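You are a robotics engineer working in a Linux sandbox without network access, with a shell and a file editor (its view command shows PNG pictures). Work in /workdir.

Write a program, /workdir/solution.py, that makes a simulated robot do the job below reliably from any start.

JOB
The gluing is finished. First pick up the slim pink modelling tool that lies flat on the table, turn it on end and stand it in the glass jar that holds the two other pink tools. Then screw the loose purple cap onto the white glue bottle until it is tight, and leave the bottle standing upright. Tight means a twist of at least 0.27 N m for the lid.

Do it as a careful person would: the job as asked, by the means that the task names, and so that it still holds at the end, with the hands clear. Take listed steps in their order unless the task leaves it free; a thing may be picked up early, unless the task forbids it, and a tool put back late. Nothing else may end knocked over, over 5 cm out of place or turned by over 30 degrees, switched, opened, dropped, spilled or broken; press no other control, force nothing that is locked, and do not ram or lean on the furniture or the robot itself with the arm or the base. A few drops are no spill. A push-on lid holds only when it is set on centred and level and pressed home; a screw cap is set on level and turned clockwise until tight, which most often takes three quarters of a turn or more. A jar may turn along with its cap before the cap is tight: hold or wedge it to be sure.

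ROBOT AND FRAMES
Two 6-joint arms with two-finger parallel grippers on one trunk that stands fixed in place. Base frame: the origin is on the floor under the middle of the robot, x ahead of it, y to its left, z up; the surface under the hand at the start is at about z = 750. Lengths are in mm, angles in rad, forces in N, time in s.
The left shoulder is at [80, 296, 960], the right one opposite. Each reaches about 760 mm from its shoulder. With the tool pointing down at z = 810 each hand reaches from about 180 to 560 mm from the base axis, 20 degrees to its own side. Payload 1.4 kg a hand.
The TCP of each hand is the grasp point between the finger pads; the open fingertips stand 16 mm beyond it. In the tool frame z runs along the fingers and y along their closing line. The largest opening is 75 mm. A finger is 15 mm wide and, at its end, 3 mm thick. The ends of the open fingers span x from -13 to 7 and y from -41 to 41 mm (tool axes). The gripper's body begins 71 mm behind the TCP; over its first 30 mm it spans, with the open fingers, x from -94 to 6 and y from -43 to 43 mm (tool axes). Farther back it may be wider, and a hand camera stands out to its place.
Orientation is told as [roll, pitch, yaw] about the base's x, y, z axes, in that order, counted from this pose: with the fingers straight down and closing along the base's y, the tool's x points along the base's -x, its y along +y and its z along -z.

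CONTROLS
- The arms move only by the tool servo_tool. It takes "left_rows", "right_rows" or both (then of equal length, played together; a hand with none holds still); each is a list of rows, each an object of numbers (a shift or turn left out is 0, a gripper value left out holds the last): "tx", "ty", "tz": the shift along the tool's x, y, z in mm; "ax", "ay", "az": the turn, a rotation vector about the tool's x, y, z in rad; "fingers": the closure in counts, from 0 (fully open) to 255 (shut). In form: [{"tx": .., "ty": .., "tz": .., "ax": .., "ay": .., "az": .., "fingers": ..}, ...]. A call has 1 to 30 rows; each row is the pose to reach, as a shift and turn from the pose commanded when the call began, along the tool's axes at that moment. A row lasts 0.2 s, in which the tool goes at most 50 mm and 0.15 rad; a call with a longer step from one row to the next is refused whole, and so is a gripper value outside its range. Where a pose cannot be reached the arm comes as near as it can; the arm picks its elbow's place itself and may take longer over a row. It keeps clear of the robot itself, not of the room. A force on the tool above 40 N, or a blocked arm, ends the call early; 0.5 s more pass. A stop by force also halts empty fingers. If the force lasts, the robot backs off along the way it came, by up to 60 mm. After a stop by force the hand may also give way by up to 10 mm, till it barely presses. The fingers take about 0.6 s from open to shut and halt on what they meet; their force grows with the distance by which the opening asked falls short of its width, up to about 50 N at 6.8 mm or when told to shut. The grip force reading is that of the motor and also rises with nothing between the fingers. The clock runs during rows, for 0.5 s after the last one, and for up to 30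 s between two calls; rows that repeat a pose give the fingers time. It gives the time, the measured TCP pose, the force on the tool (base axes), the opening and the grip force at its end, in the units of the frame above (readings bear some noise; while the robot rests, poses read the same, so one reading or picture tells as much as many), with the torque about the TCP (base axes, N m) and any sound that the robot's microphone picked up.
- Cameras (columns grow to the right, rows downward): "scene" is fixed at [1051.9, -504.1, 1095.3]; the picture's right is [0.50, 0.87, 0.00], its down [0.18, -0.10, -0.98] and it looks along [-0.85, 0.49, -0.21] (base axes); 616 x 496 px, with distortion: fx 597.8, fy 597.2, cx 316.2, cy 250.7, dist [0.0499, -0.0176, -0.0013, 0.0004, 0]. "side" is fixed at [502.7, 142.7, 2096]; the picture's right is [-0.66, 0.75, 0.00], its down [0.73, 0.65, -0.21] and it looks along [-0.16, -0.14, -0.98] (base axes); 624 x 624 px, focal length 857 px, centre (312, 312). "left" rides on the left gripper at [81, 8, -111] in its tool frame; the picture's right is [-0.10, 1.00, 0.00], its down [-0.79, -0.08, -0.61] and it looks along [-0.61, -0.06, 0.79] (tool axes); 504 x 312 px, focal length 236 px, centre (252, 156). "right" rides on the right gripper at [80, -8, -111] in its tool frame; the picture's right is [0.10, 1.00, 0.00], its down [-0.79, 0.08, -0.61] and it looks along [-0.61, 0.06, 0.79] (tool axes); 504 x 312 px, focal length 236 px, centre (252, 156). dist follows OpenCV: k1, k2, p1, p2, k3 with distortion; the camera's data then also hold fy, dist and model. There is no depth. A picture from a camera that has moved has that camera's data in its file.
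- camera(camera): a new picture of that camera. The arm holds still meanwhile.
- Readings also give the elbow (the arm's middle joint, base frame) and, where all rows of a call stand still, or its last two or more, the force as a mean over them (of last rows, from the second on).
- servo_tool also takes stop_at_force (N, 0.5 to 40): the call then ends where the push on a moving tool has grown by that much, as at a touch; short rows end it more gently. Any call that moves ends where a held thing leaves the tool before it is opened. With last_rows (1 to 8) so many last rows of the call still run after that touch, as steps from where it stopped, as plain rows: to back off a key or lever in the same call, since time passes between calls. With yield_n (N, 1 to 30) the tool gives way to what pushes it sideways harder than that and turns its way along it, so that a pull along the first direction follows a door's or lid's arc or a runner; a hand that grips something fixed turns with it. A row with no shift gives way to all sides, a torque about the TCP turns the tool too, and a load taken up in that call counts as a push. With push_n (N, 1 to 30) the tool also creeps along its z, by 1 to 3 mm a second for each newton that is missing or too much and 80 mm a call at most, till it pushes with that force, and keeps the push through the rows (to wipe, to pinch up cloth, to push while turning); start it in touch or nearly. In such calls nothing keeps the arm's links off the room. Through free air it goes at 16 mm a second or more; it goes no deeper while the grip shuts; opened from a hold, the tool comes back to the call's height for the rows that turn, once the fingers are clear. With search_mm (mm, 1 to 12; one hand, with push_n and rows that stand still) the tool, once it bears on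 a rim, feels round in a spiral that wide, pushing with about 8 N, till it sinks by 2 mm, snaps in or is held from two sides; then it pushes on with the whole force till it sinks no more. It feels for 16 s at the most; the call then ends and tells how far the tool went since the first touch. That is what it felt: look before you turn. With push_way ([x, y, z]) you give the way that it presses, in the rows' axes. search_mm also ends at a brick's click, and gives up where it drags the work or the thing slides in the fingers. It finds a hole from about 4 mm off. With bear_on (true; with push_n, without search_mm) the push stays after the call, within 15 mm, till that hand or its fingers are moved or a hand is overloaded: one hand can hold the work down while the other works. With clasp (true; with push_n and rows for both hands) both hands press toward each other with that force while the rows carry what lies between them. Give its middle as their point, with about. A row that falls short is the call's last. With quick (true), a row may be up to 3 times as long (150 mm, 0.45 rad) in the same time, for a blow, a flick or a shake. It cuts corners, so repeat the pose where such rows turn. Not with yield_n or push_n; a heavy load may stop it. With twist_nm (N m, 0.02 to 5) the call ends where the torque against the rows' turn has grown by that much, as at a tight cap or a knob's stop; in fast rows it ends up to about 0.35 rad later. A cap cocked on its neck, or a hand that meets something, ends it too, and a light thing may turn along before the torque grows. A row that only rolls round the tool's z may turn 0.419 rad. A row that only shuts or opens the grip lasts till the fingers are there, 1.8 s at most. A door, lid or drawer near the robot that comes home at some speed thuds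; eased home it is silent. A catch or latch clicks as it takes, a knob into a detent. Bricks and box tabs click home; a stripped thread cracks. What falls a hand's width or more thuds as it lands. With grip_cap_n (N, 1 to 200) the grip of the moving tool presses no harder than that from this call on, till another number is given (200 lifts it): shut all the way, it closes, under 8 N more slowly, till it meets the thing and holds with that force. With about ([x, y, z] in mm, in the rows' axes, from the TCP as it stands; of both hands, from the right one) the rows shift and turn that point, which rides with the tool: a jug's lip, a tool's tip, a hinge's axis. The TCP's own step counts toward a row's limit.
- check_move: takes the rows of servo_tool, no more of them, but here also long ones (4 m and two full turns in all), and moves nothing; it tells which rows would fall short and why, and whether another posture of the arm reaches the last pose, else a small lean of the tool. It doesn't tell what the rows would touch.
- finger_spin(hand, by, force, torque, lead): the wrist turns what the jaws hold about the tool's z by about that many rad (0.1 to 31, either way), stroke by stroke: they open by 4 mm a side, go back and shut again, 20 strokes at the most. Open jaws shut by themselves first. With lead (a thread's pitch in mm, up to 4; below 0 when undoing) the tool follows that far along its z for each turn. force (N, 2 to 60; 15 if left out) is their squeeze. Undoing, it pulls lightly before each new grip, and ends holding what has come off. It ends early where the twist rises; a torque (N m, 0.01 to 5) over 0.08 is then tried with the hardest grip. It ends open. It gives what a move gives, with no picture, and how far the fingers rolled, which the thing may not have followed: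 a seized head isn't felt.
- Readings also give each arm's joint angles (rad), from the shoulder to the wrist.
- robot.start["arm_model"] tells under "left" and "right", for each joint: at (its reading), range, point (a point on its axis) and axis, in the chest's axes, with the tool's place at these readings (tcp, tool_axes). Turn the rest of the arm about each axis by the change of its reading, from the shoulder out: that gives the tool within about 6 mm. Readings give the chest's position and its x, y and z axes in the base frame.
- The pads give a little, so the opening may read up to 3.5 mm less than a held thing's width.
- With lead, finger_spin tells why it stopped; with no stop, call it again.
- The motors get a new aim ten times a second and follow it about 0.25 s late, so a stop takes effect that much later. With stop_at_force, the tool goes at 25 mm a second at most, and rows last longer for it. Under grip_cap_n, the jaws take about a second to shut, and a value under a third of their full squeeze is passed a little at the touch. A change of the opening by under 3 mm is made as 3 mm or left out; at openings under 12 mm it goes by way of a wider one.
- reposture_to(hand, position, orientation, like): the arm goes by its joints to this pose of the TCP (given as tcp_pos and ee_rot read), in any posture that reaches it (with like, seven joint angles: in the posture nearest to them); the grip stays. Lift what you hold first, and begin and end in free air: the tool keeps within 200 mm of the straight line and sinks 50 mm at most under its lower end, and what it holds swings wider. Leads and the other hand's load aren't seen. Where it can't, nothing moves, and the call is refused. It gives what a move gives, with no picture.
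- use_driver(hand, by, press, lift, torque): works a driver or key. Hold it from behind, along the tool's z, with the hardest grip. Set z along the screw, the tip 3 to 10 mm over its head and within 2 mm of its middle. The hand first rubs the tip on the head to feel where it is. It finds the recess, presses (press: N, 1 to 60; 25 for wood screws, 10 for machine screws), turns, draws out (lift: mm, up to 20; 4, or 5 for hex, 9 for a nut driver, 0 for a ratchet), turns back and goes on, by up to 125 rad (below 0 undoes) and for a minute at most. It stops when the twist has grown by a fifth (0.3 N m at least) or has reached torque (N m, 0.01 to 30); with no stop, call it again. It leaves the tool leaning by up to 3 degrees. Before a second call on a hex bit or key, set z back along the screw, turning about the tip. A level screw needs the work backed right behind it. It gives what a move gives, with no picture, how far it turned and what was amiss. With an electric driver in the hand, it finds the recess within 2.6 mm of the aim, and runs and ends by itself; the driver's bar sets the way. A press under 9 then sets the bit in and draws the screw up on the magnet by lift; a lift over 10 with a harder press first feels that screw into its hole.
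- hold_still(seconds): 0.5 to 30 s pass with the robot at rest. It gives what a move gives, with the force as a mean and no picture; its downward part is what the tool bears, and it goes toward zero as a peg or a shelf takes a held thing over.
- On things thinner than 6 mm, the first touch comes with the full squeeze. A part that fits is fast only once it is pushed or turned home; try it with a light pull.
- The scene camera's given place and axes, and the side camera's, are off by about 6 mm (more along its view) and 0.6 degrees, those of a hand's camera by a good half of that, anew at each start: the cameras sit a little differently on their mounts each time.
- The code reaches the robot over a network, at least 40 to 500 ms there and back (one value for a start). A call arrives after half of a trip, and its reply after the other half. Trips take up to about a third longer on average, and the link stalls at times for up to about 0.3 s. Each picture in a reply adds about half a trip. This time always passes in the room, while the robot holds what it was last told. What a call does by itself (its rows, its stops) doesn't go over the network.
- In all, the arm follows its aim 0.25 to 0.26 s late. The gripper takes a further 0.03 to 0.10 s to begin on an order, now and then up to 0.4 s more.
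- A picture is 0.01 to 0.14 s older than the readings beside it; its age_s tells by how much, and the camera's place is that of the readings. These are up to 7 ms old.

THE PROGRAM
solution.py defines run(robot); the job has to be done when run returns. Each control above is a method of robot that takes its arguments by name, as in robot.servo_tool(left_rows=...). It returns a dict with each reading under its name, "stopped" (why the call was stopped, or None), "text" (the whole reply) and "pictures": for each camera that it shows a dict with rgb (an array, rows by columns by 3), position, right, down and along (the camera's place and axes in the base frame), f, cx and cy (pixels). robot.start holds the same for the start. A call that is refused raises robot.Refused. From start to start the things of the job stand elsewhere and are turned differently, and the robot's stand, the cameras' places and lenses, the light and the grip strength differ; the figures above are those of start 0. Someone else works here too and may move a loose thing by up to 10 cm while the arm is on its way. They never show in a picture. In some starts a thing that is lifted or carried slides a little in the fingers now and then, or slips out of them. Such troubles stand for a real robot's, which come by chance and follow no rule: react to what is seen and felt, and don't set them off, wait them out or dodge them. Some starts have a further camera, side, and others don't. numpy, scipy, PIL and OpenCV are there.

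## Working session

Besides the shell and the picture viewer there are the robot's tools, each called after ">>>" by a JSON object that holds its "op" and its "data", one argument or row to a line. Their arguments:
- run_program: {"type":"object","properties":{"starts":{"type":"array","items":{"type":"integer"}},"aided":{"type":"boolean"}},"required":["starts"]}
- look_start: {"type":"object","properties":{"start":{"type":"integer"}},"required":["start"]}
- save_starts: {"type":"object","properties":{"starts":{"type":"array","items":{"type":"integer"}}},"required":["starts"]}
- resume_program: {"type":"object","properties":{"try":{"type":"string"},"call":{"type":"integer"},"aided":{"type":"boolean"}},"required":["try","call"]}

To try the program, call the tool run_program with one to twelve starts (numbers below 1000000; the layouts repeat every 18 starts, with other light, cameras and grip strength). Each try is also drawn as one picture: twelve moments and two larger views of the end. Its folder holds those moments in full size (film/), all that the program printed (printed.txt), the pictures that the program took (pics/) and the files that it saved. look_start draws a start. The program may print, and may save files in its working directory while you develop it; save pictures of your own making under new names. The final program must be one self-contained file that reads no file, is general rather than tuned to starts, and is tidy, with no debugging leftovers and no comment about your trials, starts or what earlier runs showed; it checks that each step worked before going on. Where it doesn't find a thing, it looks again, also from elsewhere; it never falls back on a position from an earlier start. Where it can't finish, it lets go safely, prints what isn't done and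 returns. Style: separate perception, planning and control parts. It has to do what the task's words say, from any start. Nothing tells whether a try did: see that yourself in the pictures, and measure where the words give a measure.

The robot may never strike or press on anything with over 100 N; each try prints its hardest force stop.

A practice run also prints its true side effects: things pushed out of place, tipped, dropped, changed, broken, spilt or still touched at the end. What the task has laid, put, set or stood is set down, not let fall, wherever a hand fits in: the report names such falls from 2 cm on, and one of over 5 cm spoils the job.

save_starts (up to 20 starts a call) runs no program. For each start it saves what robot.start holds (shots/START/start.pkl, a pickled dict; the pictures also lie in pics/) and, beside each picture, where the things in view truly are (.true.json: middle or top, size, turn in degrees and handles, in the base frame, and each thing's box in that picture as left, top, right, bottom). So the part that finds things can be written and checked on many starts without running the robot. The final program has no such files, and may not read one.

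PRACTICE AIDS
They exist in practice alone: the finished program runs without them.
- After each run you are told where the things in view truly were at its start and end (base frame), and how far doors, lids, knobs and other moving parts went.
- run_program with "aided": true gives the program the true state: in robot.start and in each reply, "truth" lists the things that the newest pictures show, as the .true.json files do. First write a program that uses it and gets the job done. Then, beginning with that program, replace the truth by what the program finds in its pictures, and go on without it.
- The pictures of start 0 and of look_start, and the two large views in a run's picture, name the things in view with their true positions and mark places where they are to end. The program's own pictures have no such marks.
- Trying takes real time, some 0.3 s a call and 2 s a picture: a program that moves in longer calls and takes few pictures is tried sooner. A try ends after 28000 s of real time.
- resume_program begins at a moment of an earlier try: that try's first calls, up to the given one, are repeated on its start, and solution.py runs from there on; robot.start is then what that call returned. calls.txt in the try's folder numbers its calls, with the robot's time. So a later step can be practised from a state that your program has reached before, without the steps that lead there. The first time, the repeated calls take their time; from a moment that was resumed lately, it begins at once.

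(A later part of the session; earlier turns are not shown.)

```bash
cd /workdir && cat src/51_cap.py src/52_run.py; cat dev.py e9.py
```

```text
class CapStep:
    """The left hand screws the cap on; the right hand holds the bottle for the last of it."""

    goal = "the cap is not tight on the upright glue bottle"

    def __init__(self, bench):
        self.bench, self.hand, self.holder = bench, bench.left, bench.right
        self.foot = None                 # the cap's underside, in the hand's frame
        self.origin = None               # the pose in which the cap was taken
        self.home = None                 # where the bottle stood at first
        self.turned = 0.0                # how far the cap has been run into its thread
        self.lifted = self.tight = False

    @property
    def scene(self):
        return self.bench.scene

    def done(self):
        return self.tight and self.scene.capped and apart(self.scene.bottle, self.home) < 25

    def attempt(self):
        need(self.scene.bottle, "the glue bottle is not found")
        if not self.scene.capped:
            need(self.scene.cap, "the cap is not found")
            self.turned, self.tight = 0.0, False
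            pitch, taking, setting = need(plan_pick(self.hand.arm, self.scene), "there is no room to take the cap")
            log('pick', np.degrees([pitch, taking, setting]))
            self.take(taking, pitch)
            self.home = self.scene.bottle
            self.set_on(setting, pitch)
        if self.turned < FIRST_TURN:
            self.start_thread()
        self.tighten()

    def let_go(self):
        hand = self.hand
        if self.lifted and hand.holds(2 * CAP_RADIUS):
            hand.touch_down(hand.pose, BOTTLE_LIFT + 12)
        elif len(hand.load) and hand.holds(2 * CAP_RADIUS):
            hand.travel(self.origin.shifted(HOVER * UP), self.bench.space(hand, "cap"))
            hand.way_out = [hand.pose]
            hand.touch_down(self.origin, 12)
        self.lifted = False
        hand.open(CAP_GAP)
        self.holder.open(BOTTLE_GAP)

    def take(self, yaw, pitch):
        hand, scene = self.hand, self.scene
        hand.travel(cap_grip(scene.cap + HOVER * UP, yaw, pitch), self.bench.space(hand), gap=CAP_GAP + 4)
        for rise in (HOVER, 24):
            hand.settle(cap_grip(scene.cap + rise * UP, yaw, pitch), 2)
            scene.cap = confirmed(scene.cap, fit_cap([hand.look()], scene.cap, (24, 24, 0)), 0.3, "cap")
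            log('cap', scene.cap)
        grip = cap_grip(scene.cap, yaw, pitch)
        hand.way_out = [grip.shifted(2 * HOVER * UP)]
        hand.settle(grip.shifted(20 * UP), 1)
        hand.touch_down(grip.shifted(-2 * UP), 12)
        table = hand.pose.p[2] - grip.p[2] + 2.5
        hand.settle(grip.shifted(table * UP), 1)
        hand.close(20)
        hand.check_grip(2 * CAP_RADIUS, "cap")
        self.origin = hand.pose
        self.foot = self.origin.local(scene.cap + table * UP) * [1, 0, 1]
        log('taken', table, hand.gap, self.foot)
        hand.load, scene.cap = CAP_LOAD, None
        scene.bottle = at_height(scene.bottle, TABLE_Z + table + BOTTLE_HEIGHT)

    def set_on(self, yaw, pitch):
        """Bring the cap over the bottle's mouth, feel for the rim, and let the cap down over the neck."""
        hand, scene, R = self.hand, self.scene, hand_axes(yaw, pitch)

        def over(rise, back=0.0, aside=0.0):
            offset = rise * UP + back * heading(yaw) + aside * heading(yaw + np.pi / 2)
            return Pose.placing(self.foot, scene.bottle + offset, R)

        hand.travel(over(20, CAP_ASIDE), self.bench.space(hand))
        for _ in range(3):
            hand.withdraw()
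            hand.settle(over(18, CAP_ASIDE), 2)
            hand.check_grip(2 * CAP_RADIUS, "cap")
            view = hand.look()
            self.foot = view.hand.local(sure(fit_cap([view], view.hand.world(self.foot), (8, 8, 0)), 0.3, "cap"))
            mouth = confirmed(scene.bottle, fit_bottle([view], scene.bottle, (36, 36, 6)), 0.2, "bottle")
            scene.bottle = sure(fit_lip(view, view.slide(mouth, scene.bottle[2])), 0.38, "bottle's mouth")
            log('over', self.foot, scene.bottle, truth('lid', 'glue'))
            hand.line(over(14, aside=RIM_ASIDE))
            hand.way_out = [over(22)]
            hand.settle(over(8, aside=RIM_ASIDE), 1)
            need(hand.touch_down(over(4, aside=RIM_ASIDE), 18), "the cap does not meet the bottle")
            hand.check_grip(2 * CAP_RADIUS, "cap")
            log('rim', hand.pose.world(self.foot) - scene.bottle)
            scene.bottle = view.slide(scene.bottle, hand.pose.world(self.foot)[2])
            if any(self.dab(over(0).shifted(offset)) for offset in DABS):
                scene.bottle, scene.capped = hand.pose.world(self.foot) + CAP_LOOSE * UP, True
                hand.open(CAP_GAP)
                return
        raise Setback("the cap does not go over the neck")

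    def dab(self, on_rim):
        """Lower the cap at one spot; tells whether it slipped down over the neck."""
        hand = self.hand
        if not hand.probe(hand.pose.shifted(3 * UP), on_rim.shifted(3 * UP), on_rim.shifted(-6 * UP)):
            hand.touch_down(hand.pose, CAP_SUNK)
        log('dab', on_rim.world(self.foot) - self.scene.bottle, hand.pose.world(self.foot) - self.scene.bottle)
        hand.check_grip(2 * CAP_RADIUS, "cap")
        return hand.pose.p[2] < on_rim.p[2] - CAP_LOOSE / 2

    def seat(self):
        return self.scene.bottle - CAP_SUNK * UP

    def locate_bottle(self):
        fit = fit_capped([self.hand.look()], self.scene.bottle, (14, 14, 0))
        self.scene.bottle = confirmed(self.scene.bottle, fit, 0.13, "capped bottle")
        log('capped', self.scene.bottle, truth('lid', 'glue'))

    def reach_for_cap(self, stroke):
        """Bring the open fingers round the cap on the bottle."""
        hand = self.hand
        hand.travel(stroke.pose(self.seat() + CAP_HOVER * UP), self.bench.space(hand), gap=CAP_GAP)
        for rise in (CAP_HOVER, 20):
            hand.settle(stroke.pose(self.seat() + rise * UP), 1.5)
            self.locate_bottle()
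        hand.way_out = [stroke.pose(self.seat() + CAP_HOVER * UP)]

    def grip_cap(self, stroke, force):
        hand = self.hand
        hand.settle(stroke.pose(self.seat()), 0.8)
        hand.close(force)
        hand.check_grip(2 * CAP_RADIUS, "cap")

    def swing(self, stroke, start, end, **options):
        """Turn the hand round the cap from one angle of a stroke to another."""
        angles = np.linspace(start, end, 2 + int(abs(end - start) / 0.35))[1:]
        self.hand.line(*(stroke.pose(self.seat(), angle) for angle in angles), **options)

    def start_thread(self):
        """Turn the cap well into its thread, pressing on it so that the bottle stays put."""
        hand, space = self.hand, self.bench.space(self.hand, "bottle")
        _, room, stroke = plan_stroke(Body(hand.arm, CAP_GAP), space, self.seat(), (0, -10, 10, -20, 20), (40, 55, 70, 105))
        need(room > -2, "there is no room to turn the cap")
        log('run', room, np.degrees([stroke.pitch, stroke.yaw, stroke.sweep]))
        self.reach_for_cap(stroke)
        hand.contact = PINCH
        while self.turned < FIRST_TURN:
            self.grip_cap(stroke, 40)
            hand.line(stroke.pose(self.seat()), press=RUNNING_PRESS)
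            self.swing(stroke, 0, stroke.sweep, speed=110, press=RUNNING_PRESS)
            self.turned += stroke.sweep
            log('twist', hand.twist, hand.pose.p - stroke.pose(self.seat(), stroke.sweep).p, hand.read('wrist_force'))
            hand.line(stroke.pose(self.seat(), stroke.sweep))
            hand.open(CAP_GAP)
            self.swing(stroke, stroke.sweep, 0, speed=120)
            self.locate_bottle()

    def carry(self, place):
        """Lift the bottle a little by its cap and stand it elsewhere."""
        hand, scene = self.hand, self.scene
        if apart(place, scene.bottle) < 5:
            return
        start = hand.pose
        goal, self.lifted = start.shifted(at_height(place - scene.bottle, 0)), True
        for share in np.linspace(0, 1, 2 + int(apart(place, scene.bottle) / 22)):
            hand.way_out = [start.toward(goal, share).shifted(CAP_HOVER * UP)]
            hand.settle(start.toward(goal, share).shifted(BOTTLE_LIFT * UP), 2.5)
            hand.check_grip(2 * CAP_RADIUS, "cap")
        hand.settle(goal.shifted(7 * UP), 2)
        need(hand.touch_down(goal.shifted(3 * UP), 21), "the bottle does not come down on the table")
        self.lifted = False
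        hand.check_grip(2 * CAP_RADIUS, "cap")
        scene.bottle = at_height(place, scene.bottle[2])
        log('carried', hand.pose.p - goal.p)

    def hold_bottle(self, hold):
        holder = self.holder
        way = hold.way_in(self.scene.bottle)
        holder.travel(way[0], self.bench.space(holder), gap=BOTTLE_GAP)
        holder.way_out = way[:1]
        holder.line(*way[1:3])
        holder.way_out = way[1::-1]
        mouth = sure(fit_band(holder.look(), self.scene.bottle), 0.2, "bottle's band")
        log('band', mouth - self.scene.bottle)
        way = hold.way_in(mouth)
        holder.settle(way[2], 2)
        holder.way_out = way[3::-1]
        holder.line(*way[3:], speed=40)
        holder.settle(way[-1], 1.5)
        holder.close(200)
        log('held', holder.gap, holder.pose.p - way[-1].p)
        holder.check_grip(2 * BOTTLE_RADIUS, "bottle")

    def twist_tight(self, stroke):
        """One stroke in small steps, which ends where the cap resists as a tight one does."""
        hand = self.hand
        twists = []  #dev
        angles = np.linspace(0, stroke.sweep, 1 + int(stroke.sweep / 0.052))
        for start, end in zip(angles, angles[1:]):
            self.swing(stroke, start, end, rest=2)
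            twists.append((hand.twist, -self.holder.twist))  #dev
            self.tight = (hand.twist - self.holder.twist) / 2 > TIGHT_TWIST
            if self.tight:
                break
        log('tw', ' '.join('%.2f/%.2f' % t for t in twists))
        hand.open(CAP_GAP)
        self.swing(stroke, end, 0)

    def tighten(self):
        bench, hand, scene = self.bench, self.hand, self.scene
        place, hold, stroke = need(plan_tightening(self.holder.arm, hand.arm, scene), "there is no room to hold the bottle")
        log('tighten', place - scene.bottle, np.array(DBG['tight']), np.degrees([hold.yaw, stroke.pitch, stroke.yaw, stroke.sweep]))
        self.reach_for_cap(stroke)
        self.grip_cap(stroke, 200)
        if not self.tight:
            self.carry(place)
            self.hold_bottle(hold)
            for _ in range(int(4 * np.pi / stroke.sweep)):
                self.twist_tight(stroke)
                self.grip_cap(stroke, 200)
                if self.tight:
                    break
            self.holder.open(BOTTLE_GAP)
            bench.park(self.holder)
        self.carry(self.home)
        hand.open(CAP_GAP)
        need(self.tight, "the cap does not come tight")
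def succeeds(action, *arguments):
    """Whether an action runs to its end; whatever cuts it short is told, so that the caller can recover."""
    try:
        action(*arguments)
    except Exception as trouble:
        print("Setback:", trouble)
        log_trouble(trouble)  #dev
        return False
    return True


def insist(action, complaint):
    need(any(succeeds(action) for _ in range(3)), complaint)


def survey_table(bench, shift=0):
    """Survey the table, if need be again from other places."""
    need(any(succeeds(bench.survey, shift + more) for more in (0, 3, -3)), "the table cannot be surveyed")


def carry_out(bench, step):
    """Try a step until a new look at the table shows it done."""
    for shift in SURVEY_SHIFTS:
        succeeds(step.attempt)
        insist(step.let_go, "the hands cannot let go")
        insist(bench.park_both, "the hands cannot be brought clear")
        survey_table(bench, shift)
        if step.done():
            return True
    return False


def run(robot):
    bench = Bench(robot)
    steps = [ToolStep(bench), CapStep(bench)]
    try:
        insist(bench.rise, "the hands cannot be raised")
        survey_table(bench)
        while steps and carry_out(bench, steps[0]):
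            steps.pop(0)
    except Setback as setback:
        print("Stopped:", setback)
    for step in steps:
        print("Not done:", step.goal)
import pickle,sys,time
sys.path.insert(0,'/workdir')
LOG=[]
class Rec:
    def __init__(s,robot,start=None):
        s.r=robot;s.start=start or robot.start;s.Refused=robot.Refused
        if not LOG: LOG.append(('start',None,s.start))
    def __getattr__(s,k):
        def f(**kw):
            r=getattr(s.r,k)(**kw);LOG.append((k,kw,r));return r
        return f
def save(): pickle.dump(LOG,open('log.pkl','wb'))
np.set_printoptions(precision=2,suppress=True,linewidth=170)
def log(*a): print(len(LOG)-1,*[round(x,2) if isinstance(x,float) else x.round(2 if abs(x).max()<=1 else 1) if isinstance(x,np.ndarray) else x for x in a])
def resume(robot,d,n,cal):
    """a bench as after the first n calls of run d"""
    import rp
    H0,V0,Lg=rp.replay('/workdir/runs/'+d,n+1);LOG.extend(Lg[:n+1])
    B=Bench(Rec(robot,Lg[0][2]));B.link.readings.update(H0['left'].link.readings);H={'left':B.left,'right':B.right};C=pickle.load(open('/workdir/runs/'+cal+'/cal.pkl','rb'))
    for k,h in H.items(): h.command=Pose(H0[k].command.p,H0[k].command.R);h.arm.params=C[k]
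    V=[View(v.pic,H[v.arm.name].arm,v.q,v.gap) for v in V0];note_table_colour(V[:32])
    S=pickle.load(open('/workdir/runs/'+cal+'/scene.pkl','rb'));B.scene=Scene.__new__(Scene);B.scene.__dict__.update(S.__dict__);B.scene.tool=Rod(S.tool.centre,S.tool.axis)
    return B,V
def truth(*names):
    for k,kw,r in LOG[::-1]:
        if k=='camera':
            return ' '.join(f"{t['name'][:5]}{[int(x) for x in t.get('centre',t.get('top'))]}y{t.get('yaw',0):.0f}t{t.get('tilt')}" for t in r.get('truth',[]) if any(n in t['name'] for n in names))
def which():
    import os
    return int(os.getcwd().split('start')[-1])
def truth(*names):
    for k,kw,r in LOG[::-1]:
        if k=='camera':
            return ' '.join(f"{t['name'][:3]}{[round(x) for x in t.get('centre',t.get('top'))]}y{t.get('yaw',0):.0f}t{t.get('tilt')}".replace(' ','') for t in r.get('truth',[]) if any(n in t['name'] for n in names) and (t['name']=='lid' and t['size'][2]==18 or 'lid' not in t['name']))
def sure(fit, least, thing):
    found, quality = fit
    if quality<least+.04: log('  LOWFIT', thing, float(quality))
    QUAL.setdefault(thing,[]).append(round(quality,2))
    return need(found if quality > least*SLACK else None, f"the {thing} is not seen where it should be")
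QUAL={};SLACK=1
def log_trouble(e):
    if not isinstance(e,Setback):
        import traceback;print('Error',traceback.format_exc())
SLACK=1
_run=run;_survey=Bench.survey;SC=[]
def survey(self,shift):
    _survey(self,shift);S=self.scene;SC.append(__import__("copy").deepcopy(dict(S.__dict__,tool=S.tool and (S.tool.centre,S.tool.axis))));pickle.dump({h.name:h.arm.params for h in(self.left,self.right)},open('cal.pkl','wb'));pickle.dump(SC,open('scenes.pkl','wb'))
    log('SURVEY',S.tool and S.tool.centre,S.jar,S.cap,S.bottle,S.capped,len(S.jar_tools),np.r_[DBG['bottle'],DBG['jar'],DBG['tool']])
Bench.survey=survey
def run(robot):
  import io,contextlib,traceback
  buf=io.StringIO();t0=time.process_time()
  try:
    with contextlib.redirect_stdout(buf): _run(Rec(robot))
  except Exception: buf.write(traceback.format_exc())
  finally:
    save();T=buf.getvalue()+str(QUAL)+'\n';open('full.txt','w').write(T)
    print('cpu %.0f'%(time.process_time()-t0),[l[:90] for l in T.split('\n') if any(k in l for k in('Setback','Stopped','Not done','Error','LOWFIT'))])
```

>>> {"op": "run_program", "data": {
  "starts": [114,115,119,120,121,122,123,124,125,126],
  "aided": true
}}

```text
start 114: the program ran to its end; ended at 771 s after 404 calls; force stops 0; side effects: none; picture: runs/031_start114/film.png
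truly, at the start (base frame, mm): spoon modelling tool middle [501.0, -53.0, 754.0], turned 78.0 degrees; tool jar top [540.0, 61.0, 756.0], turned 111.0 degrees; glue bottle middle [444.0, 202.0, 826.0], turned 167.0 degrees; paint brush middle [333.0, 151.0, 838.0], turned 91.0 degrees; paint brush middle [341.0, 194.0, 837.0], turned 90.0 degrees; paint brush middle [375.0, 166.0, 837.0], turned 90.0 degrees; brush cup middle [350.0, 170.0, 795.0], turned 90.0 degrees; banding wheel plate middle [385.0, 335.0, 800.0], turned to -0.0 degrees (shut 0.0, open 360.0); lid middle [420.0, 110.0, 759.0], turned 90.0 degrees; clear plastic bag middle [402.0, -232.0, 770.0]; white clay ball middle [397.0, -256.0, 772.0]; toothpick middle [295.0, 15.0, 751.0], turned 88.0 degrees; banding wheel middle [385.0, 335.0, 770.0], turned 90.0 degrees; lid middle [545.0, -210.0, 969.0], turned 130.0 degrees; magenta clay pendant middle [331.0, -5.0, 755.0], turned 108.0 degrees; ball modelling tool middle [537.0, 66.0, 825.0], turned 116.0 degrees
truly, at the end (base frame, mm): spoon modelling tool middle [539.0, 48.0, 831.0], turned -19.0 degrees; tool jar top [540.0, 61.0, 756.0], turned 111.0 degrees; glue bottle middle [442.0, 206.0, 826.0], turned 164.0 degrees; banding wheel plate middle [385.0, 335.0, 800.0], turned to -0.0 degrees (shut 0.0, open 360.0); lid middle [442.0, 206.0, 898.0], turned 38.0 degrees; paint brush middle [341.0, 194.0, 837.0], turned 90.0 degrees; resin lamp middle [405.0, 560.0, 795.0], turned 90.0 degrees; lid middle [545.0, -210.0, 969.0], turned 130.0 degrees; banding wheel middle [385.0, 335.0, 770.0], turned 90.0 degrees; clear plastic bag middle [402.0, -232.0, 770.0]; paint brush middle [375.0, 166.0, 837.0], turned 90.0 degrees; paint brush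 middle [333.0, 151.0, 838.0], turned 91.0 degrees; white clay ball middle [397.0, -256.0, 772.0]; resin lamp drawer middle [442.0, 560.0, 774.0], slid to 0.0 (shut 0.0, open 100.0); resin pot lid middle [528.0, 441.0, 779.0], turned 90.0 degrees; brush cup middle [350.0, 170.0, 795.0], turned 90.0 degrees
truly, parts that move: banding wheel plate turns from 0 (shut) to 360 (open) degrees: -0 at the start, -0 to -0 on the way, -0 at the end; resin lamp drawer slides from 0 (shut) to 100 (open) mm: 0 at the start, 0 to 0 on the way, 0 at the end; pink booklet cover turns from 0 (shut) to 178 (open) degrees: -0 at the start, -0 to -0 on the way, -0 at the end; resin lamp button slides from 0 (shut) to 2 (open) mm: -0 at the start, -0 to -0 on the way, -0 at the end
cpu 178 []

start 115: the program ran to its end; ended at 825 s after 433 calls; force stops 0; side effects: none; picture: runs/031_start115/film.png
truly, at the start (base frame, mm): spoon modelling tool middle [501.0, -103.0, 754.0], turned 78.0 degrees; tool jar top [540.0, 11.0, 756.0], turned 111.0 degrees; glue bottle middle [473.0, 184.0, 826.0], turned -178.0 degrees; paint brush middle [341.0, 144.0, 837.0], turned 90.0 degrees; paint brush middle [334.0, 101.0, 838.0], turned 91.0 degrees; paint brush middle [375.0, 116.0, 837.0], turned 90.0 degrees; brush cup middle [350.0, 120.0, 795.0], turned 90.0 degrees; banding wheel plate middle [385.0, 285.0, 800.0], turned to -0.0 degrees (shut 0.0, open 360.0); clear plastic bag middle [402.0, -282.0, 770.0]; banding wheel middle [385.0, 285.0, 770.0], turned 90.0 degrees; white clay ball middle [397.0, -306.0, 772.0]; lid middle [420.0, 60.0, 759.0], turned 90.0 degrees; lid middle [545.0, -260.0, 969.0], turned 130.0 degrees; toothpick middle [295.0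, -35.0, 751.0], turned 88.0 degrees; yellow paint pot lid middle [535.0, 150.0, 779.0], turned 90.0 degrees; blue paint pot lid middle [522.0, 262.0, 779.0], turned 90.0 degrees
truly, at the end (base frame, mm): spoon modelling tool middle [539.0, -1.0, 830.0], turned 161.0 degrees; tool jar top [540.0, 11.0, 756.0], turned 111.0 degrees; glue bottle middle [468.0, 188.0, 826.0], turned 179.0 degrees; resin lamp middle [405.0, 510.0, 795.0], turned 90.0 degrees; lid middle [545.0, -260.0, 969.0], turned 130.0 degrees; banding wheel plate middle [385.0, 285.0, 800.0], turned to -0.0 degrees (shut 0.0, open 360.0); resin lamp button middle [440.0, 560.0, 843.0], slid to -0.0 (shut 0.0, open 2.0); lid middle [468.0, 188.0, 898.0], turned 36.0 degrees; clear plastic bag middle [402.0, -282.0, 770.0]; white clay ball middle [397.0, -306.0, 772.0]; banding wheel middle [385.0, 285.0, 770.0], turned 90.0 degrees; resin lamp drawer middle [442.0, 510.0, 774.0], slid to 0.0 (shut 0.0, open 100.0); paint brush middle [341.0, 144.0, 837.0], turned 90.0 degrees; water bottle middle [545.0, -260.0, 862.0], turned 130.0 degrees; resin pot lid middle [528.0, 391.0, 779.0], turned 90.0 degrees; paint brush middle [375.0, 116.0, 837.0], turned 90.0 degrees
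truly, parts that move: banding wheel plate turns from 0 (shut) to 360 (open) degrees: -0 at the start, -0 to -0 on the way, -0 at the end; resin lamp button slides from 0 (shut) to 2 (open) mm: -0 at the start, -0 to -0 on the way, -0 at the end; resin lamp drawer slides from 0 (shut) to 100 (open) mm: 0 at the start, 0 to 0 on the way, 0 at the end; pink booklet cover turns from 0 (shut) to 178 (open) degrees: -0 at the start, -0 to -0 on the way, -0 at the end
cpu 180 []

start 119: the program ran to its end; ended at 857 s after 426 calls; force stops 0; side effects: none; picture: runs/031_start119/film.png
truly, at the start (base frame, mm): spoon modelling tool middle [501.0, -53.0, 754.0], turned 78.0 degrees; tool jar top [540.0, 61.0, 756.0], turned 111.0 degrees; glue bottle middle [468.0, 175.0, 826.0], turned 18.0 degrees; paint brush middle [341.0, 194.0, 837.0], turned 90.0 degrees; paint brush middle [334.0, 150.0, 838.0], turned 91.0 degrees; paint brush middle [376.0, 165.0, 837.0], turned 90.0 degrees; brush cup middle [350.0, 170.0, 795.0], turned 90.0 degrees; banding wheel plate middle [385.0, 335.0, 800.0], turned to -0.0 degrees (shut 0.0, open 360.0); banding wheel middle [385.0, 335.0, 770.0], turned 90.0 degrees; clear plastic bag middle [402.0, -232.0, 770.0]; lid middle [420.0, 110.0, 759.0], turned 90.0 degrees; white clay ball middle [397.0, -256.0, 772.0]; blue paint pot lid middle [522.0, 312.0, 779.0], turned 90.0 degrees; yellow paint pot lid middle [535.0, 200.0, 779.0], turned 90.0 degrees; lid middle [545.0, -210.0, 969.0], turned 130.0 degrees; blue paint pot middle [522.0, 312.0, 765.0], turned 90.0 degrees
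truly, at the end (base frame, mm): spoon modelling tool middle [541.0, 47.0, 831.0], turned -15.0 degrees; tool jar top [541.0, 61.0, 756.0], turned 111.0 degrees; glue bottle middle [470.0, 179.0, 826.0], turned 16.0 degrees; banding wheel plate middle [385.0, 335.0, 800.0], turned to -0.0 degrees (shut 0.0, open 360.0); paint brush middle [341.0, 194.0, 837.0], turned 90.0 degrees; resin lamp middle [405.0, 560.0, 795.0], turned 90.0 degrees; banding wheel middle [385.0, 335.0, 770.0], turned 90.0 degrees; lid middle [470.0, 179.0, 898.0], turned 178.0 degrees; lid middle [545.0, -210.0, 969.0], turned 130.0 degrees; paint brush middle [376.0, 165.0, 837.0], turned 90.0 degrees; clear plastic bag middle [402.0, -232.0, 770.0]; resin lamp button middle [440.0, 610.0, 843.0], slid to -0.0 (shut 0.0, open 2.0); paint brush middle [334.0, 150.0, 838.0], turned 91.0 degrees; white clay ball middle [397.0, -256.0, 772.0]; resin lamp drawer middle [442.0, 560.0, 774.0], slid to 0.0 (shut 0.0, open 100.0); brush cup middle [350.0, 170.0, 795.0], turned 90.0 degrees
truly, parts that move: banding wheel plate turns from 0 (shut) to 360 (open) degrees: -0 at the start, -0 to -0 on the way, -0 at the end; resin lamp button slides from 0 (shut) to 2 (open) mm: -0 at the start, -0 to -0 on the way, -0 at the end; resin lamp drawer slides from 0 (shut) to 100 (open) mm: 0 at the start, 0 to 0 on the way, 0 at the end; pink booklet cover turns from 0 (shut) to 178 (open) degrees: -0 at the start, -0 to -0 on the way, -0 at the end
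cpu 177 []

start 120: the program ran to its end; ended at 1009 s after 428 calls; force stops 0; side effects: none; picture: runs/031_start120/film.png
truly, at the start (base frame, mm): spoon modelling tool middle [501.0, -103.0, 754.0], turned 78.0 degrees; tool jar top [540.0, 11.0, 756.0], turned 111.0 degrees; glue bottle middle [450.0, 160.0, 826.0], turned -79.0 degrees; paint brush middle [341.0, 144.0, 837.0], turned 90.0 degrees; paint brush middle [334.0, 101.0, 838.0], turned 91.0 degrees; paint brush middle [375.0, 116.0, 837.0], turned 90.0 degrees; brush cup middle [350.0, 120.0, 795.0], turned 90.0 degrees; banding wheel plate middle [385.0, 285.0, 800.0], turned to -0.0 degrees (shut 0.0, open 360.0); clear plastic bag middle [402.0, -282.0, 770.0]; white clay ball middle [397.0, -306.0, 772.0]; banding wheel middle [385.0, 285.0, 770.0], turned 90.0 degrees; lid middle [420.0, 60.0, 759.0], turned 90.0 degrees; lid middle [545.0, -260.0, 969.0], turned 130.0 degrees; toothpick middle [295.0, -35.0, 751.0], turned 88.0 degrees; magenta clay pendant middle [331.0, -55.0, 755.0], turned 108.0 degrees; yellow paint pot lid middle [535.0, 150.0, 779.0], turned 90.0 degrees
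truly, at the end (base frame, mm): spoon modelling tool middle [543.0, 0.0, 830.0], turned -4.0 degrees; tool jar top [540.0, 11.0, 756.0], turned 111.0 degrees; glue bottle middle [443.0, 159.0, 826.0], turned -88.0 degrees; lid middle [545.0, -260.0, 969.0], turned 130.0 degrees; resin lamp middle [405.0, 510.0, 795.0], turned 90.0 degrees; banding wheel plate middle [385.0, 285.0, 800.0], turned to -0.0 degrees (shut 0.0, open 360.0); resin lamp button middle [440.0, 560.0, 843.0], slid to -0.0 (shut 0.0, open 2.0); clear plastic bag middle [402.0, -282.0, 770.0]; white clay ball middle [397.0, -306.0, 772.0]; lid middle [443.0, 159.0, 898.0], turned 144.0 degrees; banding wheel middle [385.0, 285.0, 770.0], turned 90.0 degrees; paint brush middle [341.0, 144.0, 837.0], turned 90.0 degrees; resin lamp drawer middle [442.0, 510.0, 774.0], slid to 0.0 (shut 0.0, open 100.0); water bottle middle [545.0, -260.0, 862.0], turned 130.0 degrees; resin pot lid middle [528.0, 391.0, 779.0], turned 90.0 degrees; paint brush middle [375.0, 116.0, 837.0], turned 90.0 degrees
truly, parts that move: banding wheel plate turns from 0 (shut) to 360 (open) degrees: -0 at the start, -0 to -0 on the way, -0 at the end; resin lamp drawer slides from 0 (shut) to 100 (open) mm: 0 at the start, 0 to 0 on the way, 0 at the end; pink booklet cover turns from 0 (shut) to 178 (open) degrees: -0 at the start, -0 to -0 on the way, -0 at the end; resin lamp button slides from 0 (shut) to 2 (open) mm: -0 at the start, -0 to -0 on the way, -0 at the end
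cpu 169 []

start 121: the program ran to its end; ended at 888 s after 397 calls; force stops 0; side effects: none; picture: runs/031_start121/film.png
truly, at the start (base frame, mm): spoon modelling tool middle [501.0, -53.0, 754.0], turned 78.0 degrees; tool jar top [540.0, 61.0, 756.0], turned 111.0 degrees; glue bottle middle [458.0, 177.0, 826.0], turned 138.0 degrees; paint brush middle [341.0, 194.0, 837.0], turned 90.0 degrees; paint brush middle [333.0, 151.0, 838.0], turned 91.0 degrees; paint brush middle [375.0, 166.0, 837.0], turned 90.0 degrees; brush cup middle [350.0, 170.0, 795.0], turned 90.0 degrees; banding wheel plate middle [385.0, 335.0, 800.0], turned to -0.0 degrees (shut 0.0, open 360.0); banding wheel middle [385.0, 335.0, 770.0], turned 90.0 degrees; lid middle [420.0, 110.0, 759.0], turned 90.0 degrees; clear plastic bag middle [402.0, -232.0, 770.0]; white clay ball middle [397.0, -256.0, 772.0]; blue paint pot lid middle [522.0, 312.0, 779.0], turned 90.0 degrees; yellow paint pot lid middle [535.0, 200.0, 779.0], turned 90.0 degrees; lid middle [545.0, -210.0, 969.0], turned 130.0 degrees; blue paint pot middle [522.0, 312.0, 765.0], turned 90.0 degrees
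truly, at the end (base frame, mm): spoon modelling tool middle [544.0, 54.0, 829.0], turned -174.0 degrees; tool jar top [540.0, 61.0, 756.0], turned 111.0 degrees; glue bottle middle [453.0, 179.0, 826.0], turned 138.0 degrees; banding wheel plate middle [385.0, 335.0, 800.0], turned to -0.0 degrees (shut 0.0, open 360.0); paint brush middle [341.0, 194.0, 837.0], turned 90.0 degrees; resin lamp middle [405.0, 560.0, 795.0], turned 90.0 degrees; lid middle [545.0, -210.0, 969.0], turned 130.0 degrees; lid middle [453.0, 179.0, 898.0], turned -174.0 degrees; banding wheel middle [385.0, 335.0, 770.0], turned 90.0 degrees; clear plastic bag middle [402.0, -232.0, 770.0]; paint brush middle [375.0, 166.0, 837.0], turned 90.0 degrees; white clay ball middle [397.0, -256.0, 772.0]; paint brush middle [333.0, 151.0, 838.0], turned 91.0 degrees; resin lamp drawer middle [442.0, 560.0, 774.0], slid to 0.0 (shut 0.0, open 100.0); resin pot lid middle [528.0, 441.0, 779.0], turned 90.0 degrees; brush cup middle [350.0, 170.0, 795.0], turned 90.0 degrees
truly, parts that move: banding wheel plate turns from 0 (shut) to 360 (open) degrees: -0 at the start, -0 to -0 on the way, -0 at the end; resin lamp drawer slides from 0 (shut) to 100 (open) mm: 0 at the start, 0 to 0 on the way, 0 at the end; pink booklet cover turns from 0 (shut) to 178 (open) degrees: -0 at the start, -0 to -0 on the way, -0 at the end; resin lamp button slides from 0 (shut) to 2 (open) mm: -0 at the start, -0 to -0 on the way, -0 at the end
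cpu 173 []

start 122: the program ran to its end; ended at 795 s after 407 calls; force stops 0; side effects: none; picture: runs/031_start122/film.png
truly, at the start (base frame, mm): spoon modelling tool middle [501.0, -53.0, 754.0], turned 78.0 degrees; tool jar top [540.0, 61.0, 756.0], turned 111.0 degrees; glue bottle middle [460.0, 193.0, 826.0], turned -124.0 degrees; paint brush middle [341.0, 194.0, 837.0], turned 90.0 degrees; paint brush middle [334.0, 150.0, 838.0], turned 91.0 degrees; paint brush middle [376.0, 165.0, 837.0], turned 90.0 degrees; brush cup middle [350.0, 170.0, 795.0], turned 90.0 degrees; banding wheel plate middle [385.0, 335.0, 800.0], turned to -0.0 degrees (shut 0.0, open 360.0); banding wheel middle [385.0, 335.0, 770.0], turned 90.0 degrees; lid middle [420.0, 110.0, 759.0], turned 90.0 degrees; clear plastic bag middle [402.0, -232.0, 770.0]; white clay ball middle [397.0, -256.0, 772.0]; blue paint pot lid middle [522.0, 312.0, 779.0], turned 90.0 degrees; yellow paint pot lid middle [535.0, 200.0, 779.0], turned 90.0 degrees; lid middle [545.0, -210.0, 969.0], turned 130.0 degrees; blue paint pot middle [522.0, 312.0, 765.0], turned 90.0 degrees
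truly, at the end (base frame, mm): spoon modelling tool middle [540.0, 50.0, 830.0], turned -21.0 degrees; tool jar top [540.0, 61.0, 756.0], turned 111.0 degrees; glue bottle middle [459.0, 193.0, 826.0], turned -126.0 degrees; banding wheel plate middle [385.0, 335.0, 800.0], turned to -0.0 degrees (shut 0.0, open 360.0); paint brush middle [341.0, 194.0, 837.0], turned 90.0 degrees; lid middle [459.0, 193.0, 898.0], turned 27.0 degrees; lid middle [545.0, -210.0, 969.0], turned 130.0 degrees; resin lamp middle [405.0, 560.0, 795.0], turned 90.0 degrees; banding wheel middle [385.0, 335.0, 770.0], turned 90.0 degrees; clear plastic bag middle [402.0, -232.0, 770.0]; paint brush middle [376.0, 165.0, 837.0], turned 90.0 degrees; white clay ball middle [397.0, -256.0, 772.0]; paint brush middle [334.0, 150.0, 838.0], turned 91.0 degrees; resin lamp drawer middle [442.0, 560.0, 774.0], slid to 0.0 (shut 0.0, open 100.0); brush cup middle [350.0, 170.0, 795.0], turned 90.0 degrees; resin pot lid middle [528.0, 441.0, 779.0], turned 90.0 degrees
truly, parts that move: banding wheel plate turns from 0 (shut) to 360 (open) degrees: -0 at the start, -0 to -0 on the way, -0 at the end; resin lamp drawer slides from 0 (shut) to 100 (open) mm: 0 at the start, 0 to 0 on the way, 0 at the end; pink booklet cover turns from 0 (shut) to 178 (open) degrees: -0 at the start, -0 to -0 on the way, -0 at the end
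cpu 177 []

start 123: the program ran to its end; ended at 808 s after 418 calls; force stops 0; side effects: none; picture: runs/031_start123/film.png
truly, at the start (base frame, mm): spoon modelling tool middle [501.0, -153.0, 754.0], turned 78.0 degrees; tool jar top [540.0, -39.0, 756.0], turned 111.0 degrees; glue bottle middle [462.0, 91.0, 826.0], turned -135.0 degrees; paint brush middle [341.0, 94.0, 837.0], turned 90.0 degrees; paint brush middle [334.0, 51.0, 838.0], turned 91.0 degrees; paint brush middle [376.0, 66.0, 837.0], turned 90.0 degrees; brush cup middle [350.0, 70.0, 795.0], turned 90.0 degrees; clear plastic bag middle [402.0, -332.0, 770.0]; banding wheel plate middle [385.0, 235.0, 800.0], turned to -0.0 degrees (shut 0.0, open 360.0); white clay ball middle [397.0, -356.0, 772.0]; lid middle [420.0, 10.0, 759.0], turned 90.0 degrees; toothpick middle [295.0, -85.0, 751.0], turned 88.0 degrees; banding wheel middle [385.0, 235.0, 770.0], turned 90.0 degrees; lid middle [545.0, -310.0, 969.0], turned 130.0 degrees; magenta clay pendant middle [331.0, -105.0, 755.0], turned 108.0 degrees; pink booklet cover middle [330.0, -239.0, 753.0], turned to -0.0 degrees (shut 0.0, open 178.0)
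truly, at the end (base frame, mm): spoon modelling tool middle [543.0, -47.0, 830.0], turned -1.0 degrees; tool jar top [540.0, -39.0, 756.0], turned 111.0 degrees; glue bottle middle [459.0, 95.0, 826.0], turned -137.0 degrees; lid middle [545.0, -310.0, 969.0], turned 130.0 degrees; resin lamp middle [405.0, 460.0, 795.0], turned 90.0 degrees; resin lamp button middle [440.0, 510.0, 843.0], slid to -0.0 (shut 0.0, open 2.0); clear plastic bag middle [402.0, -332.0, 770.0]; white clay ball middle [397.0, -356.0, 772.0]; banding wheel plate middle [385.0, 235.0, 800.0], turned to -0.0 degrees (shut 0.0, open 360.0); resin lamp drawer middle [442.0, 460.0, 774.0], slid to 0.0 (shut 0.0, open 100.0); water bottle middle [545.0, -310.0, 862.0], turned 130.0 degrees; pink booklet cover middle [330.0, -239.0, 753.0], turned to -0.0 degrees (shut 0.0, open 178.0); pink booklet middle [330.0, -238.0, 751.0], turned -74.0 degrees; banding wheel middle [385.0, 235.0, 770.0], turned 90.0 degrees; resin pot lid middle [528.0, 341.0, 779.0], turned 90.0 degrees; paint brush middle [341.0, 94.0, 837.0], turned 90.0 degrees
truly, parts that move: banding wheel plate turns from 0 (shut) to 360 (open) degrees: -0 at the start, -0 to -0 on the way, -0 at the end; pink booklet cover turns from 0 (shut) to 178 (open) degrees: -0 at the start, -0 to -0 on the way, -0 at the end; resin lamp drawer slides from 0 (shut) to 100 (open) mm: 0 at the start, 0 to 0 on the way, 0 at the end; resin lamp button slides from 0 (shut) to 2 (open) mm: -0 at the start, -0 to -0 on the way, -0 at the end
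cpu 172 []

start 124: the program ran to its end; ended at 814 s after 408 calls; force stops 0; side effects: none; picture: runs/031_start124/film.png
truly, at the start (base frame, mm): spoon modelling tool middle [501.0, -53.0, 754.0], turned 78.0 degrees; tool jar top [540.0, 61.0, 756.0], turned 111.0 degrees; glue bottle middle [461.0, 190.0, 826.0], turned -35.0 degrees; paint brush middle [341.0, 194.0, 837.0], turned 90.0 degrees; paint brush middle [333.0, 151.0, 838.0], turned 91.0 degrees; paint brush middle [375.0, 166.0, 837.0], turned 90.0 degrees; brush cup middle [350.0, 170.0, 795.0], turned 90.0 degrees; banding wheel plate middle [385.0, 335.0, 800.0], turned to -0.0 degrees (shut 0.0, open 360.0); banding wheel middle [385.0, 335.0, 770.0], turned 90.0 degrees; clear plastic bag middle [402.0, -232.0, 770.0]; lid middle [420.0, 110.0, 759.0], turned 90.0 degrees; white clay ball middle [397.0, -256.0, 772.0]; blue paint pot lid middle [522.0, 312.0, 779.0], turned 90.0 degrees; lid middle [545.0, -210.0, 969.0], turned 130.0 degrees; yellow paint pot lid middle [535.0, 200.0, 779.0], turned 90.0 degrees; blue paint pot middle [522.0, 312.0, 765.0], turned 90.0 degrees
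truly, at the end (base frame, mm): spoon modelling tool middle [541.0, 48.0, 831.0], turned -13.0 degrees; tool jar top [540.0, 61.0, 756.0], turned 112.0 degrees; glue bottle middle [457.0, 193.0, 826.0], turned -37.0 degrees; banding wheel plate middle [385.0, 335.0, 800.0], turned to -0.0 degrees (shut 0.0, open 360.0); paint brush middle [341.0, 194.0, 837.0], turned 90.0 degrees; lid middle [457.0, 193.0, 898.0], turned 175.0 degrees; resin lamp middle [405.0, 560.0, 795.0], turned 90.0 degrees; lid middle [545.0, -210.0, 969.0], turned 130.0 degrees; banding wheel middle [385.0, 335.0, 770.0], turned 90.0 degrees; resin lamp button middle [440.0, 610.0, 843.0], slid to -0.0 (shut 0.0, open 2.0); clear plastic bag middle [402.0, -232.0, 770.0]; paint brush middle [375.0, 166.0, 837.0], turned 90.0 degrees; paint brush middle [333.0, 151.0, 838.0], turned 91.0 degrees; white clay ball middle [397.0, -256.0, 772.0]; resin lamp drawer middle [442.0, 560.0, 774.0], slid to 0.0 (shut 0.0, open 100.0); resin pot lid middle [528.0, 441.0, 779.0], turned 90.0 degrees
truly, parts that move: banding wheel plate turns from 0 (shut) to 360 (open) degrees: -0 at the start, -0 to -0 on the way, -0 at the end; resin lamp button slides from 0 (shut) to 2 (open) mm: -0 at the start, -0 to -0 on the way, -0 at the end; resin lamp drawer slides from 0 (shut) to 100 (open) mm: 0 at the start, 0 to 0 on the way, 0 at the end; pink booklet cover turns from 0 (shut) to 178 (open) degrees: -0 at the start, -0 to -0 on the way, -0 at the end
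cpu 179 []

start 125: the program ran to its end; ended at 793 s after 433 calls; force stops 0; side effects: none; picture: runs/031_start125/film.png
truly, at the start (base frame, mm): spoon modelling tool middle [501.0, -103.0, 754.0], turned 78.0 degrees; tool jar top [540.0, 11.0, 756.0], turned 111.0 degrees; glue bottle middle [455.0, 168.0, 826.0], turned 157.0 degrees; paint brush middle [341.0, 144.0, 837.0], turned 90.0 degrees; paint brush middle [334.0, 100.0, 838.0], turned 91.0 degrees; paint brush middle [376.0, 115.0, 837.0], turned 90.0 degrees; brush cup middle [350.0, 120.0, 795.0], turned 90.0 degrees; banding wheel plate middle [385.0, 285.0, 800.0], turned to -0.0 degrees (shut 0.0, open 360.0); banding wheel middle [385.0, 285.0, 770.0], turned 90.0 degrees; clear plastic bag middle [402.0, -282.0, 770.0]; lid middle [420.0, 60.0, 759.0], turned 90.0 degrees; white clay ball middle [397.0, -306.0, 772.0]; lid middle [545.0, -260.0, 969.0], turned 130.0 degrees; toothpick middle [295.0, -35.0, 751.0], turned 88.0 degrees; yellow paint pot lid middle [535.0, 150.0, 779.0], turned 90.0 degrees; blue paint pot lid middle [522.0, 262.0, 779.0], turned 90.0 degrees
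truly, at the end (base frame, mm): spoon modelling tool middle [539.0, -2.0, 830.0], turned 164.0 degrees; tool jar top [540.0, 11.0, 756.0], turned 111.0 degrees; glue bottle middle [457.0, 170.0, 826.0], turned 153.0 degrees; resin lamp middle [405.0, 510.0, 795.0], turned 90.0 degrees; banding wheel plate middle [385.0, 285.0, 800.0], turned to -0.0 degrees (shut 0.0, open 360.0); resin lamp button middle [440.0, 560.0, 843.0], slid to -0.0 (shut 0.0, open 2.0); lid middle [545.0, -260.0, 969.0], turned 130.0 degrees; clear plastic bag middle [402.0, -282.0, 770.0]; lid middle [457.0, 170.0, 898.0], turned 26.0 degrees; white clay ball middle [397.0, -306.0, 772.0]; banding wheel middle [385.0, 285.0, 770.0], turned 90.0 degrees; paint brush middle [341.0, 144.0, 837.0], turned 90.0 degrees; resin lamp drawer middle [442.0, 510.0, 774.0], slid to 0.0 (shut 0.0, open 100.0); resin pot lid middle [528.0, 391.0, 779.0], turned 90.0 degrees; paint brush middle [376.0, 115.0, 837.0], turned 90.0 degrees; water bottle middle [545.0, -260.0, 862.0], turned 130.0 degrees
truly, parts that move: banding wheel plate turns from 0 (shut) to 360 (open) degrees: -0 at the start, -0 to -0 on the way, -0 at the end; resin lamp button slides from 0 (shut) to 2 (open) mm: -0 at the start, -0 to -0 on the way, -0 at the end; resin lamp drawer slides from 0 (shut) to 100 (open) mm: 0 at the start, 0 to 0 on the way, 0 at the end; pink booklet cover turns from 0 (shut) to 178 (open) degrees: -0 at the start, -0 to -0 on the way, -0 at the end
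cpu 171 []

start 126: the program ran to its end; ended at 818 s after 431 calls; force stops 0; side effects: none; picture: runs/031_start126/film.png
truly, at the start (base frame, mm): spoon modelling tool middle [501.0, -53.0, 754.0], turned 78.0 degrees; tool jar top [540.0, 61.0, 756.0], turned 111.0 degrees; glue bottle middle [460.0, 236.0, 826.0], turned 96.0 degrees; paint brush middle [341.0, 194.0, 837.0], turned 90.0 degrees; paint brush middle [333.0, 151.0, 838.0], turned 91.0 degrees; paint brush middle [375.0, 166.0, 837.0], turned 90.0 degrees; banding wheel plate middle [385.0, 335.0, 800.0], turned to -0.0 degrees (shut 0.0, open 360.0); brush cup middle [350.0, 170.0, 795.0], turned 90.0 degrees; banding wheel middle [385.0, 335.0, 770.0], turned 90.0 degrees; clear plastic bag middle [402.0, -232.0, 770.0]; white clay ball middle [397.0, -256.0, 772.0]; lid middle [545.0, -210.0, 969.0], turned 130.0 degrees; lid middle [420.0, 110.0, 759.0], turned 90.0 degrees; blue paint pot lid middle [522.0, 312.0, 779.0], turned 90.0 degrees; yellow paint pot lid middle [535.0, 200.0, 779.0], turned 90.0 degrees; blue paint pot middle [522.0, 312.0, 765.0], turned 90.0 degrees
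truly, at the end (base frame, mm): spoon modelling tool middle [540.0, 49.0, 830.0], turned 168.0 degrees; tool jar top [539.0, 61.0, 756.0], turned 112.0 degrees; glue bottle middle [458.0, 236.0, 826.0], turned 93.0 degrees; lid middle [458.0, 236.0, 898.0], turned -175.0 degrees; banding wheel plate middle [385.0, 335.0, 800.0], turned to -0.0 degrees (shut 0.0, open 360.0); paint brush middle [341.0, 194.0, 837.0], turned 90.0 degrees; lid middle [545.0, -210.0, 969.0], turned 130.0 degrees; resin lamp middle [405.0, 560.0, 795.0], turned 90.0 degrees; banding wheel middle [385.0, 335.0, 770.0], turned 90.0 degrees; paint brush middle [375.0, 166.0, 837.0], turned 90.0 degrees; clear plastic bag middle [402.0, -232.0, 770.0]; paint brush middle [333.0, 151.0, 838.0], turned 91.0 degrees; white clay ball middle [397.0, -256.0, 772.0]; resin lamp drawer middle [442.0, 560.0, 774.0], slid to 0.0 (shut 0.0, open 100.0); resin pot lid middle [528.0, 441.0, 779.0], turned 90.0 degrees; brush cup middle [350.0, 170.0, 795.0], turned 90.0 degrees
truly, parts that move: banding wheel plate turns from 0 (shut) to 360 (open) degrees: -0 at the start, -0 to -0 on the way, -0 at the end; resin lamp button slides from 0 (shut) to 2 (open) mm: -0 at the start, -0 to -0 on the way, -0 at the end; resin lamp drawer slides from 0 (shut) to 100 (open) mm: 0 at the start, 0 to 0 on the way, 0 at the end; pink booklet cover turns from 0 (shut) to 178 (open) degrees: -0 at the start, -0 to -0 on the way, -0 at the end
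cpu 175 []
```

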